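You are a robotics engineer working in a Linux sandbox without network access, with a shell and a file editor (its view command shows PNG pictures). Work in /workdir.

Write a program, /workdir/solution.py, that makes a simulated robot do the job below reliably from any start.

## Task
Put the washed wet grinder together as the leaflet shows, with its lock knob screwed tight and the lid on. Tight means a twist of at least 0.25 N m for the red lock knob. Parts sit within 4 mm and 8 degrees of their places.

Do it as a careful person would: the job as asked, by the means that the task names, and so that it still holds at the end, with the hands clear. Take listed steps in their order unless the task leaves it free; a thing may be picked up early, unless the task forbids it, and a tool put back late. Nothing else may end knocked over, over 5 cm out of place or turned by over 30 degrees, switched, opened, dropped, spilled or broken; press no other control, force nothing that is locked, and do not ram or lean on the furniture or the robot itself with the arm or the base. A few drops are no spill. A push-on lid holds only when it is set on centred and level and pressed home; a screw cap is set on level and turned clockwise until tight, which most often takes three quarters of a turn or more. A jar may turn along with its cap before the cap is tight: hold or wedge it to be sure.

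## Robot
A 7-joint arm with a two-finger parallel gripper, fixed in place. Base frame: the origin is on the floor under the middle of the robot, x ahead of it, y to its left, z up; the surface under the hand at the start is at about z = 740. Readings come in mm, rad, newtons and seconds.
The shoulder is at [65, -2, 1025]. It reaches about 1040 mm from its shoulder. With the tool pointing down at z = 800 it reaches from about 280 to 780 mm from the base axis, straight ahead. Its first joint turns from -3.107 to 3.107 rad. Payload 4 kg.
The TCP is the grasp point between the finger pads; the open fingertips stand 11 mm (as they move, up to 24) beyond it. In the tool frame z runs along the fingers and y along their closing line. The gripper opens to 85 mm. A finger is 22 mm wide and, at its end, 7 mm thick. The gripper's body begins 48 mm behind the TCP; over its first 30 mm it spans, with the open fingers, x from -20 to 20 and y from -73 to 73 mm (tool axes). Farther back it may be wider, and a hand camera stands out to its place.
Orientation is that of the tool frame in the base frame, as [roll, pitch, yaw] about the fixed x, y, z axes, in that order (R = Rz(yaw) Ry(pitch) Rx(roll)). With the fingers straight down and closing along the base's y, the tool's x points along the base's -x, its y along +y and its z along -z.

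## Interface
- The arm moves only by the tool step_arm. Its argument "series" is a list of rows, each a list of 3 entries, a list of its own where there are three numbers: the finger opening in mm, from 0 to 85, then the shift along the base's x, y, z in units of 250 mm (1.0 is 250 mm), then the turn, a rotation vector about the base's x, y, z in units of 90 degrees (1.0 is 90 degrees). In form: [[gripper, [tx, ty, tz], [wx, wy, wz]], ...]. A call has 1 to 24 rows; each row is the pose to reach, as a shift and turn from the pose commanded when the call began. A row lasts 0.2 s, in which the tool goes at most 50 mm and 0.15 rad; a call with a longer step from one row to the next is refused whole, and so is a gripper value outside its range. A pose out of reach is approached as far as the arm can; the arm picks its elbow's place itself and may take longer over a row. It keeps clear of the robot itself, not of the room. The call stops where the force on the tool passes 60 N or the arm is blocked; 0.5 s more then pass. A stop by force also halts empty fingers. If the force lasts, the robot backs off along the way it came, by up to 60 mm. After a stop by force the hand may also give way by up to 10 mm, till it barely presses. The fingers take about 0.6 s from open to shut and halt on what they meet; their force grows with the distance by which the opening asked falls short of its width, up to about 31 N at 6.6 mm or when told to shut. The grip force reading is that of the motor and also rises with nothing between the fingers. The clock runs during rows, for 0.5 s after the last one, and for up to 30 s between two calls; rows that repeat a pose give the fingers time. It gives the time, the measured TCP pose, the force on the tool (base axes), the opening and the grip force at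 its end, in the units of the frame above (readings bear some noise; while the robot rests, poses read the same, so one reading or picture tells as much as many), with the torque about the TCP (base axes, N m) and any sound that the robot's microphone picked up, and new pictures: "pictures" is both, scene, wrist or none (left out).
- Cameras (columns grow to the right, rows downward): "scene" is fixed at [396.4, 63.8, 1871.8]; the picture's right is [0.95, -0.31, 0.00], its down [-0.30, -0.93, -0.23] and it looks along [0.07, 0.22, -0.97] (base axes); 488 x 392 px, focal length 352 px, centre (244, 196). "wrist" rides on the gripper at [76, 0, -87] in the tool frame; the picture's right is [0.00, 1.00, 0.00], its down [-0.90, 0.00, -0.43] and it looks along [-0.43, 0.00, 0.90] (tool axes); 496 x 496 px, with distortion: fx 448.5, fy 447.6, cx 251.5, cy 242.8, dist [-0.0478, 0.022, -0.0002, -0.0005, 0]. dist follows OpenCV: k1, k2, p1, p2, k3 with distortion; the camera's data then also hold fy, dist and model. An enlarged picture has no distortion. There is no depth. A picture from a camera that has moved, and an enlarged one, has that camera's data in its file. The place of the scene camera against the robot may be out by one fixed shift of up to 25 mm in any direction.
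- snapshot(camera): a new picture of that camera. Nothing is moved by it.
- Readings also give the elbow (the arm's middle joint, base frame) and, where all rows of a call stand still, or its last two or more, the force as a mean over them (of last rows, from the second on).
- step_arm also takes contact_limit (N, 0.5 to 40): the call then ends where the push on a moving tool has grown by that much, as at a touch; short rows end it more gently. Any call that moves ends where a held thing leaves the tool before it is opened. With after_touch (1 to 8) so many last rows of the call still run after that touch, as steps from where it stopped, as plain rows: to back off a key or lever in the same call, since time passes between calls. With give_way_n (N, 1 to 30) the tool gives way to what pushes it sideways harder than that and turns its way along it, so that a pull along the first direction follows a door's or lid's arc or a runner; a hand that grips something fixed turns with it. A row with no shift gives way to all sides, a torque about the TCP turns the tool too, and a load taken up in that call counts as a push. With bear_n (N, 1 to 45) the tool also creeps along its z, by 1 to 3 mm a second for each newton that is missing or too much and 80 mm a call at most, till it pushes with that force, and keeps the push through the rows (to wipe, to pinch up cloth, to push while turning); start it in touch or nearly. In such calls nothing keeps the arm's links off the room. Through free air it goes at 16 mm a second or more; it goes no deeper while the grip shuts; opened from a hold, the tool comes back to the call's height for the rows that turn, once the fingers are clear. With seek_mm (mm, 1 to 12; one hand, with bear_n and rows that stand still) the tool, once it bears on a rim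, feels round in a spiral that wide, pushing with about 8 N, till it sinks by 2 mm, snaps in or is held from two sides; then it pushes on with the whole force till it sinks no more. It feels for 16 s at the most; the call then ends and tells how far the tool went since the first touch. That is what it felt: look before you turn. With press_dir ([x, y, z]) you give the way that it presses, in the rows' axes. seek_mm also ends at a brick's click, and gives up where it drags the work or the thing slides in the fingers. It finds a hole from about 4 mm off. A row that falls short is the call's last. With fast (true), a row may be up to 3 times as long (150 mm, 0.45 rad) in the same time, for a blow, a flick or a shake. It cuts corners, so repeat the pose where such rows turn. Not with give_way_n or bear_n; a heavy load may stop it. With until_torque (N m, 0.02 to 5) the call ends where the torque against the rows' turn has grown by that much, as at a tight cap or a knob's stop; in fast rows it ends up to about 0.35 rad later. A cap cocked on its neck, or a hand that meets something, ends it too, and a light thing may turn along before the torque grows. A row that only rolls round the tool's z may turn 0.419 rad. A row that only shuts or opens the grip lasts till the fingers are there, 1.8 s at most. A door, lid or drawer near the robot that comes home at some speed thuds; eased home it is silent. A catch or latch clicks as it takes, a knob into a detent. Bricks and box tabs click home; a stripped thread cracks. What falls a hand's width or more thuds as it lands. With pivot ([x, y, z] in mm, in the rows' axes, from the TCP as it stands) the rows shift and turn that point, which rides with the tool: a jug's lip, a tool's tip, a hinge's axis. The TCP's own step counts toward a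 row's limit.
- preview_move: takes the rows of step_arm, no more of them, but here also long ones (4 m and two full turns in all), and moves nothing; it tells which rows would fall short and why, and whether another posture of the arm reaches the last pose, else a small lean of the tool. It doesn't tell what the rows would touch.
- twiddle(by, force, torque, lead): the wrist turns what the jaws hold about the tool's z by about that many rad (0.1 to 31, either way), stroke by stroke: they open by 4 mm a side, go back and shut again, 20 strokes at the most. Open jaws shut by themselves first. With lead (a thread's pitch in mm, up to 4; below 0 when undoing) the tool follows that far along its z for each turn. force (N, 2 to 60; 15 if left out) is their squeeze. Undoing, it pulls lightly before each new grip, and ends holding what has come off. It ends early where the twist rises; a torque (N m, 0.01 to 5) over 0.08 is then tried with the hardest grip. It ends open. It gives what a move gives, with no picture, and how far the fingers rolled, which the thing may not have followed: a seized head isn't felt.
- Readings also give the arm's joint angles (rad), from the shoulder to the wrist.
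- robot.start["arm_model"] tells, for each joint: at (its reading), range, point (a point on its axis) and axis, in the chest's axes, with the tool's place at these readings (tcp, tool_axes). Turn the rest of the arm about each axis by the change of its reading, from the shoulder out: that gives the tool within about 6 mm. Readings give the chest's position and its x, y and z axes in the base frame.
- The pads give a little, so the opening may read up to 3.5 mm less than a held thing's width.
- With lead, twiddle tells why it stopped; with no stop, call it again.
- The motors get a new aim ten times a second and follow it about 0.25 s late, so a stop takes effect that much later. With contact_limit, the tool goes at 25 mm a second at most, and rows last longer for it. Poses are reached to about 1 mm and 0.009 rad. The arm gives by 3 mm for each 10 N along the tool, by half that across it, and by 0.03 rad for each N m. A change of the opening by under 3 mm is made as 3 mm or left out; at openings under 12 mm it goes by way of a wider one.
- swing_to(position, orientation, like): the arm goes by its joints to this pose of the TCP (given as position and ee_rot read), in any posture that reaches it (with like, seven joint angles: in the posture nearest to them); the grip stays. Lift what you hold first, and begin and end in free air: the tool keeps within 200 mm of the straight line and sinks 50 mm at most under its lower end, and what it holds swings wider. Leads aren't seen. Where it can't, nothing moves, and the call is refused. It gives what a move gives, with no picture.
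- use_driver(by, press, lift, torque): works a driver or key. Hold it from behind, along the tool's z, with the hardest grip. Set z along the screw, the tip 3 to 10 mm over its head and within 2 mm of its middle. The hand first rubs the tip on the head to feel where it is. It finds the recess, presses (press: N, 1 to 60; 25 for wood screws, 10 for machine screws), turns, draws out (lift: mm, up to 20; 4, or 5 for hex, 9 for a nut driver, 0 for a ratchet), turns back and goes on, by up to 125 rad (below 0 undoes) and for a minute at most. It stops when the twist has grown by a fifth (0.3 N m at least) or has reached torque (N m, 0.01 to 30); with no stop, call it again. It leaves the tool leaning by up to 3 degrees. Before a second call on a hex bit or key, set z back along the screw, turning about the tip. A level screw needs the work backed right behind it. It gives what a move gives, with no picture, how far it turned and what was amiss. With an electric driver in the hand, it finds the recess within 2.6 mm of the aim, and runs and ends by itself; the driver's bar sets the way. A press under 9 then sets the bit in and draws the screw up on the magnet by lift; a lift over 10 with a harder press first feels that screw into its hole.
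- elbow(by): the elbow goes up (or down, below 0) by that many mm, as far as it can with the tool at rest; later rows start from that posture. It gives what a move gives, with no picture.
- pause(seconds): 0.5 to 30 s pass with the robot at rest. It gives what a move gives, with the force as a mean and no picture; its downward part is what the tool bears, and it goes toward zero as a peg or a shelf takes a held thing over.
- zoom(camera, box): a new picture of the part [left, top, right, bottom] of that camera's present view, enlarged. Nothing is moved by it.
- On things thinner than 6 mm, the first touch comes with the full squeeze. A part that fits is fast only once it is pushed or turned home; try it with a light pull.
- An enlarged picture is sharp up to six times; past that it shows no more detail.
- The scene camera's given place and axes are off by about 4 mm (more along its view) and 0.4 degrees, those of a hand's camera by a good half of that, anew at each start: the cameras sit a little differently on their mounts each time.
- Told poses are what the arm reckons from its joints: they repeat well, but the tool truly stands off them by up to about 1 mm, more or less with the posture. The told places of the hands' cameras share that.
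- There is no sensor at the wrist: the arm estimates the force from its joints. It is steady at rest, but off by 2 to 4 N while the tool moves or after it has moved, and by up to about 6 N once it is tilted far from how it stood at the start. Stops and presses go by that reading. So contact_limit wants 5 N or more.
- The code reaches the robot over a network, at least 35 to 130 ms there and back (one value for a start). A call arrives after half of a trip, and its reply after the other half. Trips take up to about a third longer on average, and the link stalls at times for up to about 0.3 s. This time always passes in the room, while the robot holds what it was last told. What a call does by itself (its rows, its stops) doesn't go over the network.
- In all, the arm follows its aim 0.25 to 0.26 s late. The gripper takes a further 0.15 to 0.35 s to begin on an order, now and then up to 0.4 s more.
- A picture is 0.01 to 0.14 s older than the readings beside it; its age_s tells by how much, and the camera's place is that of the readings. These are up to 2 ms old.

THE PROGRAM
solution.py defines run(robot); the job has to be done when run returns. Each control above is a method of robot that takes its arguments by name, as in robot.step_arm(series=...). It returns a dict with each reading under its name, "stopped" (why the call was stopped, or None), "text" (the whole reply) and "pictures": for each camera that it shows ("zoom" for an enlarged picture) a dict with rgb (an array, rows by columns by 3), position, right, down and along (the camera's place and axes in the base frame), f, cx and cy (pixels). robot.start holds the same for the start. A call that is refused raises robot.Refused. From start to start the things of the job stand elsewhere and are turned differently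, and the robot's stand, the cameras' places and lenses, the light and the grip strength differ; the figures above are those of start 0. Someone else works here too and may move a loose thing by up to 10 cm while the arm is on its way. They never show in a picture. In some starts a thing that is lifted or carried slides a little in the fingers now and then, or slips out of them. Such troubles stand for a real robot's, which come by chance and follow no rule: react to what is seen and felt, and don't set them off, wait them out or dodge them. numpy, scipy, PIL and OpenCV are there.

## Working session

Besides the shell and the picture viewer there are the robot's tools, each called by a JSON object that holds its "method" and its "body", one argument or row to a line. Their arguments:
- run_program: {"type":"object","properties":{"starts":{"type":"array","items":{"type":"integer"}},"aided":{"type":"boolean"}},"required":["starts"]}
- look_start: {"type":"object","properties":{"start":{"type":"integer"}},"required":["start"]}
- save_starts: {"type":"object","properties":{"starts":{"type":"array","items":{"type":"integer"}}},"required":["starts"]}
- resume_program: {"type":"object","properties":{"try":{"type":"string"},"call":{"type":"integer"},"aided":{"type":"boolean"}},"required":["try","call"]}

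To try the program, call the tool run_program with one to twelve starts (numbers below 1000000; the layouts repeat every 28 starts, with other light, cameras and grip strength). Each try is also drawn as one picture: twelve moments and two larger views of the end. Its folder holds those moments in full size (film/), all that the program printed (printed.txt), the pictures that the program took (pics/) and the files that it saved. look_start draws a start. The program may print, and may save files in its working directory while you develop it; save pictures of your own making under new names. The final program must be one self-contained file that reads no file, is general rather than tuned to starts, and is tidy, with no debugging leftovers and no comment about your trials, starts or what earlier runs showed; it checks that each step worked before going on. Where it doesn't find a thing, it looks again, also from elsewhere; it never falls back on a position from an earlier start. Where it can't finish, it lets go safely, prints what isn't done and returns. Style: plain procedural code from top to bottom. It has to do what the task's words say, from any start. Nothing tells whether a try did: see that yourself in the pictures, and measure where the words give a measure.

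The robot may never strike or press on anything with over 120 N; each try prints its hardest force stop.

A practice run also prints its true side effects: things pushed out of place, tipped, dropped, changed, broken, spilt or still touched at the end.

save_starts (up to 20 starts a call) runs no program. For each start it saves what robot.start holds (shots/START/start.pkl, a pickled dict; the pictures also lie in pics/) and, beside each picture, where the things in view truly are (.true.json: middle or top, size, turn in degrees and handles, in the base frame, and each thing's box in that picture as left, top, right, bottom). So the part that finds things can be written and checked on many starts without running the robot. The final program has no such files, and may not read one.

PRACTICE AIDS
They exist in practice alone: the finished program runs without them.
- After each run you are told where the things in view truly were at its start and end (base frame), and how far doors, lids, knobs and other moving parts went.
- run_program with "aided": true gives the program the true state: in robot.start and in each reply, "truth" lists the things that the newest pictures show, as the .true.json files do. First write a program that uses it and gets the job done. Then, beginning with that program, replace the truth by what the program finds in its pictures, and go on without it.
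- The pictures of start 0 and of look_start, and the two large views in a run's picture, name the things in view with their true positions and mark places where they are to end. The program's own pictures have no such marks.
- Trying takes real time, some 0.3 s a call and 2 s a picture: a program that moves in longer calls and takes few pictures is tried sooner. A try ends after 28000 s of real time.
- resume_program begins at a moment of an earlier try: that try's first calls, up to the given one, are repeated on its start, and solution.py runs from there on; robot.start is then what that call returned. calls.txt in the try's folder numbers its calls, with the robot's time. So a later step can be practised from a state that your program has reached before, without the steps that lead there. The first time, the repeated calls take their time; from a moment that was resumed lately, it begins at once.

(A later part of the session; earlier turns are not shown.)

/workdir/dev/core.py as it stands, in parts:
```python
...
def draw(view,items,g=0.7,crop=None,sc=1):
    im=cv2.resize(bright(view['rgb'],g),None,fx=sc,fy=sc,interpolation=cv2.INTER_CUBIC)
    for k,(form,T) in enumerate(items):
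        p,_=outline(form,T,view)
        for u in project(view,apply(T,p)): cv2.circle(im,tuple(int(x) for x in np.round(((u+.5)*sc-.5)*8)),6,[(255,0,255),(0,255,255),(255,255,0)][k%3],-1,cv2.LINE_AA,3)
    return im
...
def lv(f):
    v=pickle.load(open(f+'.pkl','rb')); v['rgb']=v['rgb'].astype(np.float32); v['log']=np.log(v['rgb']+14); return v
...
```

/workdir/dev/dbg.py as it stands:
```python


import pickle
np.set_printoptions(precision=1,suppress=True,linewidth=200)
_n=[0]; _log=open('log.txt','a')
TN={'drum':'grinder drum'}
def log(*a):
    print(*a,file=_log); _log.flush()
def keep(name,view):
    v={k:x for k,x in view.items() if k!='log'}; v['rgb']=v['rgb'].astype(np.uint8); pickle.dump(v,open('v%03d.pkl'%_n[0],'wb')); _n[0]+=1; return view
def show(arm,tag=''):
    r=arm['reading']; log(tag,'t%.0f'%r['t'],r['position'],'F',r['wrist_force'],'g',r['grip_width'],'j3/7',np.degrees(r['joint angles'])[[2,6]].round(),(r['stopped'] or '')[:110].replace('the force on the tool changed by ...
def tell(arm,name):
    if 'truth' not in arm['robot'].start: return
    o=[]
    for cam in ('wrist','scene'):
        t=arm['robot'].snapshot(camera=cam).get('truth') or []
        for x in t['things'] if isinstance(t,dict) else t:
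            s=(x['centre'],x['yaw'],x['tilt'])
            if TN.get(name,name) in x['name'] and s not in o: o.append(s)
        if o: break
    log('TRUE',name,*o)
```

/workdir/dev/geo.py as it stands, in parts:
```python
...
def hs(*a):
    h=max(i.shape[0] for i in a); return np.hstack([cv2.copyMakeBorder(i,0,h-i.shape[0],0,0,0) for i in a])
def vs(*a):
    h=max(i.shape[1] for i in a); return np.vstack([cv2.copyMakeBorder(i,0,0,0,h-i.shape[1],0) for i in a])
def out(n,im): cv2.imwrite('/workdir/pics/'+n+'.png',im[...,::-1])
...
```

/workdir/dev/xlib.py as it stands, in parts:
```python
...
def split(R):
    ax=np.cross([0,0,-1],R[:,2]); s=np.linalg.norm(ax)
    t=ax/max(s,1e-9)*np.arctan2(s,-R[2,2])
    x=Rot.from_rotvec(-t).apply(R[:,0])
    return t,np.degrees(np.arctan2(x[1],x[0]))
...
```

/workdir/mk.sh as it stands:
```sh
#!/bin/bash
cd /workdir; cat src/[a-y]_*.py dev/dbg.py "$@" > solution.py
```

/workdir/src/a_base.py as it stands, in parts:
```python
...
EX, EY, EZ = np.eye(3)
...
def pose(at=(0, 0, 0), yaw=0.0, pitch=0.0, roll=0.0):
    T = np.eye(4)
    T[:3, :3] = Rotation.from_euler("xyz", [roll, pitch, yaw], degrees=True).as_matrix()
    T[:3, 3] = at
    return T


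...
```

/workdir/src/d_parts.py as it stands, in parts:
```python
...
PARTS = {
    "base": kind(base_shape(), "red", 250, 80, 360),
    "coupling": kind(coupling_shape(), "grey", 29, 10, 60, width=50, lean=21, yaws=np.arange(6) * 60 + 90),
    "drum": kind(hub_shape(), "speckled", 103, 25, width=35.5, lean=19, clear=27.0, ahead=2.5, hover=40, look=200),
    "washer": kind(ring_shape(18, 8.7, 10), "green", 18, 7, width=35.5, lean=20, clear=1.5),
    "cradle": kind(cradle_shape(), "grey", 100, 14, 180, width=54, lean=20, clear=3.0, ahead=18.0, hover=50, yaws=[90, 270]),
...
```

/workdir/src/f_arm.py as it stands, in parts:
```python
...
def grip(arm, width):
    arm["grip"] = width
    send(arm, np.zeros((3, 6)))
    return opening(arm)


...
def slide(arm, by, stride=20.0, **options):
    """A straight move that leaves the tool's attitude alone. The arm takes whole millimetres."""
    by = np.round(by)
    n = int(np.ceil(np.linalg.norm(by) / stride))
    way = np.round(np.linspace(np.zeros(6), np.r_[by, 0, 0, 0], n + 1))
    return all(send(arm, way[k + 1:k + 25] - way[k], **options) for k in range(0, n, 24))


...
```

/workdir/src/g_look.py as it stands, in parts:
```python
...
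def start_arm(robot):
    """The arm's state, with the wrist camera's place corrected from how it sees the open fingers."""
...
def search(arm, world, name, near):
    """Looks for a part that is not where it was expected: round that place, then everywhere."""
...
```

{"method": "run_program", "body": {
  "starts": [1,2,7,9,11,17],
  "aided": true
}}

```text
start 1: the program ran to its end; ended at 379 s after 214 calls; force stops 0; side effects: none; picture: runs/016_start1/film.png
truly, at the start (base frame, mm): grinder base middle [376.0, 354.0, 859.0], turned -55.0 degrees; black drive coupling middle [495.0, 49.0, 751.0], turned -45.0 degrees; grinder drum middle [71.0, 585.0, 806.0], turned -43.0 degrees; green washer middle [544.0, 0.0, 749.0], turned -45.0 degrees; roller cradle middle [760.0, 216.0, 761.0], turned -45.0 degrees; black sleeve middle [552.0, 113.0, 754.0], turned -45.0 degrees; coil spring middle [598.0, 67.0, 755.0], turned -45.0 degrees; brass collar middle [725.0, -18.0, 748.0], turned -45.0 degrees; clear drum lid middle [236.0, 765.0, 783.0], turned -43.0 degrees; roller stone middle [637.0, 170.0, 784.0], turned -45.0 degrees; orange wiper middle [605.0, -31.0, 777.0], turned -45.0 degrees; roller stone middle [722.0, 85.0, 784.0], turned -45.0 degrees; orange wiper middle [655.0, -81.0, 777.0], turned -45.0 degrees; red lock knob middle [801.0, 62.0, 756.0], turned -45.0 degrees; blue tray middle [682.0, 95.0, 762.0], turned -45.0 degrees
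truly, at the end (base frame, mm): grinder base middle [376.0, 354.0, 859.0], turned -55.0 degrees; grinder drum middle [349.0, 395.0, 889.0], turned -121.0 degrees; green washer middle [350.0, 394.0, 878.0], turned -10.0 degrees; roller cradle middle [349.0, 394.0, 900.0], turned -53.0 degrees; black sleeve middle [552.0, 113.0, 754.0], turned -45.0 degrees; coil spring middle [598.0, 67.0, 755.0], turned -45.0 degrees; brass collar middle [725.0, -17.0, 748.0], turned -45.0 degrees; clear drum lid middle [236.0, 764.0, 783.0], turned -43.0 degrees; roller stone middle [316.0, 436.0, 894.0], turned 127.0 degrees; orange wiper middle [605.0, -31.0, 777.0], turned -45.0 degrees; roller stone middle [382.0, 351.0, 894.0], turned -54.0 degrees; orange wiper middle [655.0, -80.0, 777.0], turned -45.0 degrees; red lock knob middle [801.0, 62.0, 756.0], turned -45.0 degrees; blue tray middle [683.0, 96.0, 762.0], turned -45.0 degrees

start 2: the program ran to its end; ended at 406 s after 226 calls; force stops 0; side effects: none; picture: runs/016_start2/film.png
truly, at the start (base frame, mm): grinder base middle [272.0, 486.0, 859.0], turned -50.0 degrees; black drive coupling middle [387.0, 159.0, 751.0], turned -44.0 degrees; grinder drum middle [-9.0, 691.0, 806.0], turned -47.0 degrees; green washer middle [437.0, 111.0, 749.0], turned -44.0 degrees; roller cradle middle [648.0, 331.0, 761.0], turned -44.0 degrees; black sleeve middle [442.0, 224.0, 754.0], turned -44.0 degrees; coil spring middle [489.0, 179.0, 755.0], turned -44.0 degrees; brass collar middle [618.0, 97.0, 748.0], turned -44.0 degrees; clear drum lid middle [169.0, 858.0, 783.0], turned -47.0 degrees; roller stone middle [526.0, 283.0, 784.0], turned -44.0 degrees; orange wiper middle [499.0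, 81.0, 777.0], turned -44.0 degrees; roller stone middle [612.0, 200.0, 784.0], turned -44.0 degrees; orange wiper middle [549.0, 33.0, 777.0], turned -44.0 degrees; red lock knob middle [692.0, 178.0, 756.0], turned -44.0 degrees; blue tray middle [573.0, 209.0, 762.0], turned -44.0 degrees
truly, at the end (base frame, mm): grinder base middle [272.0, 486.0, 859.0], turned -50.0 degrees; grinder drum middle [242.0, 523.0, 889.0], turned -111.0 degrees; green washer middle [242.0, 522.0, 878.0], turned -20.0 degrees; roller cradle middle [241.0, 522.0, 900.0], turned -48.0 degrees; black sleeve middle [442.0, 224.0, 754.0], turned -44.0 degrees; coil spring middle [489.0, 179.0, 755.0], turned -44.0 degrees; brass collar middle [618.0, 97.0, 748.0], turned -44.0 degrees; clear drum lid middle [169.0, 858.0, 783.0], turned -47.0 degrees; roller stone middle [278.0, 482.0, 894.0], turned -50.0 degrees; orange wiper middle [499.0, 81.0, 777.0], turned -44.0 degrees; roller stone middle [206.0, 562.0, 894.0], turned 130.0 degrees; orange wiper middle [549.0, 33.0, 777.0], turned -44.0 degrees; red lock knob middle [692.0, 178.0, 756.0], turned -44.0 degrees; blue tray middle [573.0, 209.0, 762.0], turned -44.0 degrees

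start 7: the program ran to its end; ended at 821 s after 390 calls; force stops 0; side effects: none; picture: runs/016_start7/film.png
truly, at the start (base frame, mm): grinder base middle [406.0, -313.0, 859.0], turned -154.0 degrees; black drive coupling middle [125.0, -437.0, 751.0], turned -134.0 degrees; grinder drum middle [641.0, 24.0, 806.0], turned -134.0 degrees; green washer middle [77.0, -487.0, 749.0], turned -134.0 degrees; roller cradle middle [298.0, -698.0, 761.0], turned -134.0 degrees; black sleeve middle [190.0, -492.0, 754.0], turned -134.0 degrees; coil spring middle [145.0, -539.0, 755.0], turned -134.0 degrees; brass collar middle [63.0, -668.0, 748.0], turned -134.0 degrees; clear drum lid middle [816.0, -145.0, 783.0], turned -134.0 degrees; roller stone middle [249.0, -575.0, 784.0], turned -134.0 degrees; orange wiper middle [47.0, -549.0, 777.0], turned -134.0 degrees; roller stone middle [166.0, -662.0, 784.0], turned -134.0 degrees; orange wiper middle [-1.0, -599.0, 777.0], turned -134.0 degrees; red lock knob middle [144.0, -742.0, 756.0], turned -134.0 degrees
truly, at the end (base frame, mm): grinder base middle [406.0, -313.0, 859.0], turned -154.0 degrees; grinder drum middle [449.0, -292.0, 889.0], turned 139.0 degrees; green washer middle [449.0, -292.0, 878.0], turned -109.0 degrees; roller cradle middle [449.0, -292.0, 900.0], turned -151.0 degrees; black sleeve middle [449.0, -292.0, 927.0], turned 148.0 degrees; clear drum lid middle [451.0, -292.0, 985.0], turned -160.0 degrees; roller stone middle [495.0, -265.0, 894.0], turned 29.0 degrees; roller stone middle [402.0, -318.0, 894.0], turned -152.0 degrees; orange wiper middle [486.0, -357.0, 891.0], turned -151.0 degrees; red lock knob middle [449.0, -292.0, 980.0],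 turned 145.0 degrees; grinder leaflet middle [695.0, -547.0, 873.0], turned -138.0 degrees

start 9: the program ran to its end; ended at 756 s after 400 calls; force stops 0; side effects: none; picture: runs/016_start9/film.png
truly, at the start (base frame, mm): grinder base middle [360.0, 417.0, 859.0], turned -62.0 degrees; black drive coupling middle [495.0, 120.0, 751.0], turned -45.0 degrees; grinder drum middle [52.0, 641.0, 806.0], turned -45.0 degrees; green washer middle [544.0, 71.0, 749.0], turned -45.0 degrees; roller cradle middle [760.0, 286.0, 761.0], turned -45.0 degrees; black sleeve middle [552.0, 184.0, 754.0], turned -45.0 degrees; coil spring middle [598.0, 138.0, 755.0], turned -45.0 degrees; brass collar middle [725.0, 53.0, 748.0], turned -45.0 degrees; clear drum lid middle [223.0, 814.0, 783.0], turned -45.0 degrees; roller stone middle [637.0, 241.0, 784.0], turned -45.0 degrees; orange wiper middle [605.0, 40.0, 777.0], turned -45.0 degrees; roller stone middle [722.0, 156.0, 784.0], turned -45.0 degrees; orange wiper middle [655.0, -10.0, 777.0], turned -45.0 degrees; red lock knob middle [801.0, 132.0, 756.0], turned -45.0 degrees
truly, at the end (base frame, mm): grinder base middle [360.0, 417.0, 859.0], turned -62.0 degrees; grinder drum middle [339.0, 460.0, 889.0], turned -124.0 degrees; green washer middle [338.0, 459.0, 878.0], turned -23.0 degrees; roller cradle middle [338.0, 460.0, 900.0], turned -60.0 degrees; black sleeve middle [337.0, 459.0, 927.0], turned -129.0 degrees; clear drum lid middle [338.0, 460.0, 985.0], turned -64.0 degrees; roller stone middle [310.0, 506.0, 894.0], turned 120.0 degrees; orange wiper middle [273.0, 422.0, 891.0], turned 120.0 degrees; roller stone middle [364.0, 414.0, 894.0], turned -61.0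 degrees; orange wiper middle [402.0, 497.0, 892.0], turned -60.0 degrees; red lock knob middle [338.0, 460.0, 983.0], turned -131.0 degrees; grinder leaflet middle [644.0, 674.0, 873.0], turned -49.0 degrees

start 11: the program crashed; ended at 143 s after 84 calls; force stops 0; side effects: none; picture: runs/016_start11/film.png
truly, at the start (base frame, mm): grinder base middle [423.0, 470.0, 859.0], turned -32.0 degrees; black drive coupling middle [532.0, 150.0, 751.0], turned -43.0 degrees; grinder drum middle [105.0, 668.0, 806.0], turned -44.0 degrees; green washer middle [583.0, 103.0, 749.0], turned -43.0 degrees; roller cradle middle [791.0, 325.0, 761.0], turned -43.0 degrees; black sleeve middle [586.0, 216.0, 754.0], turned -43.0 degrees; coil spring middle [634.0, 171.0, 755.0], turned -43.0 degrees; brass collar middle [764.0, 91.0, 748.0], turned -43.0 degrees; clear drum lid middle [275.0, 843.0, 783.0], turned -44.0 degrees; roller stone middle [670.0, 276.0, 784.0], turned -43.0 degrees; orange wiper middle [645.0, 74.0, 777.0], turned -43.0 degrees; roller stone middle [757.0, 194.0, 784.0], turned -43.0 degrees; orange wiper middle [696.0, 26.0, 777.0], turned -43.0 degrees; red lock knob middle [838.0, 173.0, 756.0], turned -43.0 degrees
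truly, at the end (base frame, mm): grinder base middle [423.0, 470.0, 859.0], turned -33.0 degrees; grinder drum middle [383.0, 496.0, 889.0], turned -85.0 degrees; green washer middle [583.0, 103.0, 749.0], turned -43.0 degrees; roller cradle middle [791.0, 325.0, 761.0], turned -43.0 degrees; black sleeve middle [586.0, 216.0, 754.0], turned -43.0 degrees; coil spring middle [634.0, 171.0, 755.0], turned -43.0 degrees; brass collar middle [764.0, 91.0, 748.0], turned -43.0 degrees; clear drum lid middle [275.0, 843.0, 783.0], turned -44.0 degrees; roller stone middle [670.0, 276.0, 784.0], turned -43.0 degrees; orange wiper middle [645.0, 74.0, 777.0], turned -43.0 degrees; roller stone middle [757.0, 194.0, 784.0], turned -43.0 degrees; orange wiper middle [696.0, 26.0, 777.0], turned -43.0 degrees; red lock knob middle [838.0, 173.0, 756.0], turned -43.0 degrees
Traceback (most recent call last):
  File "solution.py", line 1219, in run
    do_step(arm, world, name)
    ~~~~~~~^^^^^^^^^^^^^^^^^^
  File "solution.py", line 1201, in do_step
    mount(arm, world, name)
    ~~~~~^^^^^^^^^^^^^^^^^^
  File "solution.py", line 1194, in mount
    thread(arm, world, name)
    ~~~~~~^^^^^^^^^^^^^^^^^^
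  File "solution.py", line 1064, in thread
    carry(arm, on_shaft(world, TIP + 16), yaw)
    ~~~~~^^^^^^^^^^^^^^^^^^^^^^^^^^^^^^^^^^^^^
  File "solution.py", line 949, in carry
    travel(arm, goal, TABLE + TIP + 30 + hangs, 26 if name in ("drum", "stone", "lid") else 36)
    ~~~~~~^^^^^^^^^^^^^^^^^^^^^^^^^^^^^^^^^^^^^^^^^^^^^^^^^^^^^^^^^^^^^^^^^^^^^^^^^^^^^^^^^^^^^
  File "solution.py", line 701, in travel
    raise Mishap("the arm was held up on its way")
<run_path>.Mishap: the arm was held up on its way

During handling of the above exception, another exception occurred:

Traceback (most recent call last):
  File "solution.py", line 1223, in run
    search(arm, world, name, tool_pose(arm)); tell(arm, name)
    ~~~~~~^^^^^^^^^^^^^^^^^^^^^^^^^^^^^^^^^^
  File "solution.py", line 819, in search
    raise Unfinished("the %s was not found" % name)
<run_path>.Unfinished: the drum was not found

start 17: the program ran to its end; ended at 383 s after 209 calls; force stops 0; side effects: none; picture: runs/016_start17/film.png
truly, at the start (base frame, mm): grinder base middle [491.0, -76.0, 859.0], turned -99.0 degrees; black drive coupling middle [385.0, -365.0, 751.0], turned -90.0 degrees; grinder drum middle [476.0, 299.0, 806.0], turned -91.0 degrees; green washer middle [385.0, -435.0, 749.0], turned -90.0 degrees; roller cradle middle [690.0, -435.0, 761.0], turned -90.0 degrees; black sleeve middle [470.0, -360.0, 754.0], turned -90.0 degrees; coil spring middle [470.0, -425.0, 755.0], turned -90.0 degrees; brass collar middle [500.0, -575.0, 748.0], turned -90.0 degrees; clear drum lid middle [719.0, 294.0, 783.0], turned -91.0 degrees; roller stone middle [571.0, -380.0, 784.0], turned -90.0 degrees; orange wiper middle [406.0, -500.0, 777.0], turned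 -90.0 degrees; roller stone middle [571.0, -500.0, 784.0], turned -90.0 degrees; orange wiper middle [406.0, -570.0, 777.0], turned -90.0 degrees; red lock knob middle [610.0, -573.0, 756.0], turned -90.0 degrees
truly, at the end (base frame, mm): grinder base middle [491.0, -76.0, 859.0], turned -99.0 degrees; grinder drum middle [499.0, -29.0, 889.0], turned -160.0 degrees; roller cradle middle [499.0, -29.0, 900.0], turned -97.0 degrees; black sleeve middle [470.0, -360.0, 754.0], turned -90.0 degrees; coil spring middle [470.0, -425.0, 755.0], turned -90.0 degrees; brass collar middle [500.0, -575.0, 748.0], turned -90.0 degrees; clear drum lid middle [719.0, 294.0, 783.0], turned -91.0 degrees; roller stone middle [492.0, -83.0, 894.0], turned -99.0 degrees; orange wiper middle [406.0, -500.0, 777.0], turned -90.0 degrees; roller stone middle [506.0, 25.0, 894.0], turned 81.0 degrees; orange wiper middle [406.0, -570.0, 777.0], turned -90.0 degrees; red lock knob middle [610.0, -573.0, 756.0], turned -90.0 degrees; blue tray middle [550.0, -465.0, 762.0], turned -90.0 degrees
```

```bash
cd /workdir; for d in runs/016*; do echo "## $d $(grep -c '^==' $d/log.txt)"; grep -h -e MISHAP -e SEARCH -e SLID -e STOP -e KEY -e 'CHECK.*False' $d/log.txt | cut -c1-200; echo "caught: $(grep CAUGHT $d/log.txt | awk '{print $2}' | uniq -c | tr -s ' \n' ' ')"; done
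```

```text
## runs/016_start1 7
SLID [ 0.3  1.1 -4.2  1.7 -0.8 -0. ]
  KEY 832.7
CHECK stone False share 0.67 [-1.4  2.   6.  -0.   0.   2. ]
MISHAP it could not be made out t365 [648.2, -86.9, 925.1] F [0.8, -0.6, -0.3] g 29.6 j3/7 [-21.  44.]   
SEARCH wiper [648.2 -86.2 985. ]
caught: 
## runs/016_start11 2
SLID [-0.9  0.3 -1.6 -1.7  2.5 -0. ]
MISHAP the arm was held up on its way t104 [376.9, 492.4, 1072.3] F [1.1, 1.0, -16.8] g 35.7 j3/7 [ -6. -27.]   
SEARCH drum [ 376.2  492.6 1131.2]
caught: 
## runs/016_start17 7
CHECK stone False share 0.58 [-2.6  0.2  5.5 -0.  -0.4  0.5]
MISHAP it could not be made out t366 [416.3, -500.3, 925.8] F [0.6, 2.7, -0.4] g 30.0 j3/7 [   5. -123.]   
SEARCH wiper [ 416.  -500.4  985.8]
caught: 
## runs/016_start2 7
CHECK stone False share 0.61 [-0.9  1.5  5.  -0.   0.1  1.6]
MISHAP it could not be made out t388 [504.6, 86.5, 925.3] F [-0.3, -0.3, -2.2] g 30.8 j3/7 [ -20. -155.]   
SEARCH wiper [504.2  86.9 985.1]
caught: 
## runs/016_start7 13
CHECK coupling False share 0.77 [ 0.3 -0.1 -4.2 -1.6 -1.3 -0.3]
SLID [-0.4 -0.1 -2.9 -0.4 -1.3 -0. ]
CHECK wiper False share 0.47 [-3.   0.7 -4.6 -0.1 -1.3 -0. ]
CHECK wiper False share 0.66 [ 0.7 -0.3 -3.5  0.4  3.8  0.3]
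CHECK lid False share 0.73 [ 0.5 -0.5 -4.9 -0.4 -0.1 -0. ]
caught: 
## runs/016_start9 13
SLID [ 0.2 -0.  -5.3  0.8 -0.3 -0. ]
  KEY 831.1
CHECK wiper False share 0.52 [ 1.2  0.2 -3.5  0.4  4.   0.2]
CHECK spring False share 0.72 [-0.2  0.  -7.5 -0.4  0.1  0. ]
CHECK lid False share 0.70 [-0.1  0.8 -6.2  0.1  0.7 -0. ]
caught: 
```

```bash
cd /workdir && grep -h twiddle runs/016_start[79]/log.txt | cut -c1-150; echo; sed -n '/== wiper/,$p' runs/016_start1/log.txt | head -14 | cut -c1-140; echo; grep -h CHECK runs/016_start[79]/log.txt | cut -c7-100 | sed 's/share //; s/  */ /g'; sed -n '/== drum/,/MISHAP/p' runs/016_start11/log.txt | cut -c1-150; grep -A3 ' 10[0-4]\.[0-9] s' runs/016_start11/calls.txt | head -5
```

```text
 twiddle t648 [449.2, -291.3, 1007.2] F [0.3, 0.5, -1.8] g 64.4 j3/7 [  47. -149.]   15.01
 twiddle t710 [449.2, -291.9, 1005.3] F [0.0, -0.6, -0.1] g 64.4 j3/7 [  72. -175.]   13.265
 twiddle t778 [449.4, -290.8, 1004.6] F [0.2, -0.5, -0.5] g 65.1 j3/7 [ 32. -44.] the twist at the wrist rose to the torque asked for  10.542
 twiddle t650 [338.8, 459.7, 1003.8] F [-1.4, -1.7, 0.0] g 64.3 j3/7 [  12. -145.]   14.661
 twiddle t715 [309.0, 445.7, 1000.6] F [-1.7, -2.9, -0.8] g 0.0 j3/7 [70. -6.] the grip shut on nothing  4.677

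== wiper 310.7
  cand wiper [643.9 -92.5 782. ] 45 1.94 -0.22
  cand wiper [643.9 -92.5 782. ] 45 1.86 -0.22
  cand wiper [594.4 -43.3 781.9] 46 1.63 -0.24
  cand wiper [667.6 -68.  782. ] -135 1.90 -0.22
  cand wiper [594.1 -42.8 781.9] 45 1.63 -0.24
  cand wiper [643.9 -92.5 782.1] 45 1.91 -0.22
  cand wiper [594.3 -43.2 782. ] 46 1.66 -0.24
  cand wiper [594.3 -43.2 782. ] 46 1.61 -0.24
  cand wiper [667.8 -68.1 782.1] -135 1.92 -0.22
  cand wiper [667.8 -68.1 782.1] -135 1.90 -0.22
  cand wiper [594.2 -42.8 781.9] 45 1.68 -0.24
  cand wiper [643.7 -92.5 782.1] 45 1.92 -0.22
  cand wiper [594.  -43.3 782. ] 46 1.64 -0.24

coupling False 0.77 [ 0.3 -0.1 -4.2 -1.6 -1.3 -0.3]
drum True 0.73 [-0.8 1.7 0.3 0.9 0.7 -0. ]
washer True 0.90 [-0.2 -0.7 0. -0.6 0.2 -0. ]
cradle True 0.72 [-0.7 0.4 1.6 0.4 0.6 -0.4]
stone True 0.74 [-0.7 1.4 0.4 -0. -0.8 0.3]
stone True 0.73 [-0.3 0.5 0. -0. -0.5 0.1]
wiper False 0.47 [-3. 0.7 -4.6 -0.1 -1.3 -0. ]
wiper False 0.66 [ 0.7 -0.3 -3.5 0.4 3.8 0.3]
sleeve True 0.80 [-0.3 0.8 0.5 0.1 0.1 0. ]
spring True 0.74 [ 0.5 -1.6 1.8 0.1 -0.1 -0. ]
collar True 0.94 [-0.5 0.1 0.9 -0.1 0.5 -0. ]
knob True 0.67 [ 1. -1.2 -1.4 -1.7 0.2 -0.7]
lid False 0.73 [ 0.5 -0.5 -4.9 -0.4 -0.1 -0. ]
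coupling True 0.80 [ 0. 0.4 -1.7 -0.6 0. 0.6]
drum True 0.70 [-0.7 1.2 -1.8 1.3 0.9 0. ]
washer True 0.61 [-0.7 0.2 -1.9 -1.1 0.1 0. ]
cradle True 0.58 [-0.8 -0.8 0.5 -0.1 -0.8 0.2]
stone True 0.73 [-0.9 2.6 -0.8 0. 0.9 0.3]
stone True 0.60 [-0.2 0.6 -0.7 -0. -0.2 -0.2]
wiper True 0.43 [-1.3 0.4 -2.5 -0.5 3.2 0.5]
wiper False 0.52 [ 1.2 0.2 -3.5 0.4 4. 0.2]
sleeve True 0.66 [ 0.5 -0. 0.6 -0.5 0. 0. ]
spring False 0.72 [-0.2 0. -7.5 -0.4 0.1 0. ]
collar True 0.82 [ 0.1 0.5 -0.2 0.6 0. 0. ]
knob True 0.64 [ 0.8 0.4 2.7 -1.1 0.6 -8.7]
lid False 0.70 [-0.1 0.8 -6.2 0.1 0.7 -0. ]
== drum 79.5
  cand drum [106.3 668.  744. ] 0 1.51 -0.03
  fit 15 [105.6 667.8 743.9] yaw 0.0 tilt 0.0 share 0.93 moved [-0.6 -0.2 -0.1 -0.  -0.   0. ]
 shut t96 [105.0, 658.3, 797.1] F [-0.4, -1.0, 0.6] g 35.7 j3/7 [-13. -15.]   
MISHAP the arm was held up on its way t104 [376.9, 492.4, 1072.3] F [1.1, 1.0, -16.8] g 35.7 j3/7 [ -6. -27.]   
53 104.1 s step_arm
54 104.2 s snapshot
55 106.8 s step_arm
56 108.0 s step_arm
57 109.8 s step_arm
```

```bash
cd /workdir && grep -h ' low 8[23]' runs/016*/log.txt | cut -c1-70; cat > dev/t8.py <<'E'
from core import *
import re
def checks(d):
    L=open(d+'/log.txt').read().split('\n'); o=[]
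    for i,l in enumerate(L):
        if l.startswith('CHECK'):
            f=L[i-1]; k=int(f.split()[1]); p=np.array(re.search(r'\[(.*?)\]',f).group(1).split(),float); y=float(re.search(r'yaw (\S+)',f).group(1))
            off=np.array(re.search(r'\[(.*?)\]',l).group(1).split(),float)
            o.append((l.split()[1],[lv(d+'/v%03d'%j) for j in (k-1,k)],pose(p,y)@pose(-off[:3]),pose(p,y,off[4],off[3])))
    return o
if __name__=='__main__':
    c=checks('../runs/016_start9'); c1=checks('../runs/016_start1'); ims=[]
    for n,V,seat,T in (c[12],c[7],c[9],c1[4]): ims.append(vs(*[cv2.resize(draw(v,[(PARTS[n]['form'],T)]),(330,330),interpolation=cv2.INTER_AREA) for v in V]))
    out('a',hs(*ims))
E
cd dev; python3 t8.py
```

```text
 low 828.6 t134 [342.1, 391.6, 885.8] F [-0.4, -0.8, -12.6] g 34.0 j3/
 low 827.8 t128 [489.9, -23.3, 881.0] F [1.0, 0.9, -14.1] g 36.0 j3/7 
 low 827.8 t151 [234.1, 517.2, 879.8] F [2.3, 2.0, -12.8] g 33.9 j3/7 
 low 829.5 t133 [447.5, -282.9, 884.8] F [0.3, -1.0, -18.4] g 34.0 j3/
 low 827.3 t139 [331.3, 456.2, 885.6] F [-3.2, -1.4, -12.7] g 33.9 j3/
```

View /workdir/pics/a.png

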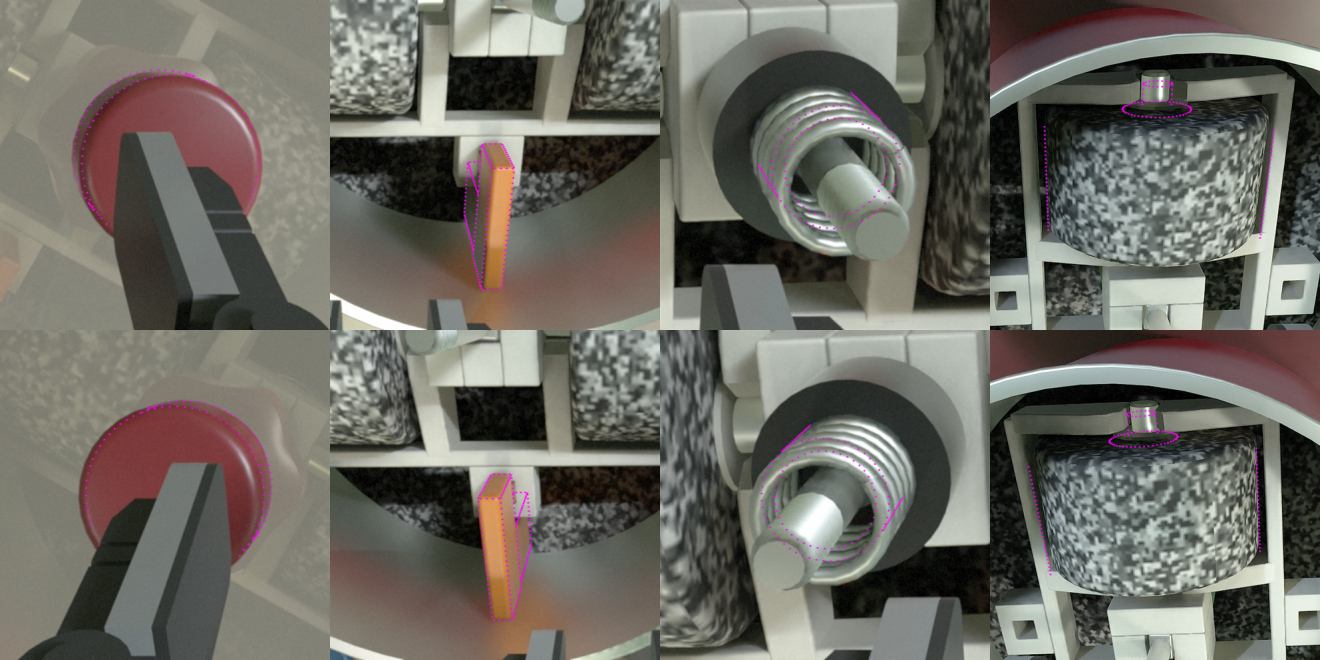

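```bash
cd /workdir && grep -A1 -B1 ' shut' runs/016_start9/log.txt | sed -n '5,8p' | cut -c1-110; awk '$2>88 && $2<104' runs/016_start9/calls.txt | tr '\n' ';'
cat > dev/r4.py <<'E'
def run(robot):
    arm=start_arm(robot); arm['grip']=0
    def st(tag):
        t=robot.snapshot(camera='wrist')['truth']; t=t['things'] if isinstance(t,dict) else t
        d=[x for x in t if 'grinder drum' in x['name']][0]; r=arm['reading']
        log(tag,'t%.0f'%r['t'],r['position'],'rel',np.array(d['centre'])-r['position'],d['yaw'],d['tilt'],'F',r['wrist_force'][2],r['finger_force'],r['grip_width'])
    st('start')
    slide(arm,10*EZ,3); st('up10')
    for k in range(3): arm['reading']=robot.pause(seconds=8); st('pause')
    slide(arm,60*EZ,5); st('slow up')
    slide(arm,150*EZ,26); st('fast up')
    slide(arm,np.array([150,-100,0]),26); st('fast across')
    slide(arm,np.array([-150,100,0]),26); st('fast back')
    slide(arm,-150*EZ,26); st('fast down')
    for k in range(2): arm['reading']=robot.pause(seconds=8); st('pause')
    slide(arm,-75*EZ,4,contact_limit=6); st('down')
    grip(arm,50); slide(arm,200*EZ,30)
    for b in (100,200):
        arm['reading']=robot.elbow(by=b); show(arm,'elbow'); log(arm['reading']['elbow'],arm['reading']['joint angles'])
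E
./mk.sh dev/r4.py
```

```text
  fit 21 [ 52.6 640.9 743.9] yaw -0.0 tilt 0.0 share 0.95 moved [-0.7 -0.8 -0.1  0.  -0.  -0. ]
 shut t110 [52.8, 631.3, 796.7] F [-2.3, -2.6, -1.0] g 35.2 j3/7 [-48. -46.]   
  fit 22 [340.4 461.  997.7] yaw -77.2 tilt 0.5 share 0.60 moved [-0.   1.6 -0.4 -0.   0.  -0. ]
--
50 88.9 s step_arm;51 90.4 s step_arm;52 90.4 s zoom;53 92.3 s step_arm;54 92.4 s zoom;55 92.5 s snapshot;56 96.8 s step_arm;57 96.8 s snapshot;
```

```bash
cd /workdir && awk '$2>106 && $2<114' runs/016_start9/calls.txt | tr '\n' ';'; N=$(awk '$2>109.4 && $2<110.5 {print $1}' runs/016_start9/calls.txt | tail -1); echo $N
```

```text
61 107.4 s step_arm;62 108.8 s step_arm;63 110.5 s step_arm;64 112.1 s step_arm;
```

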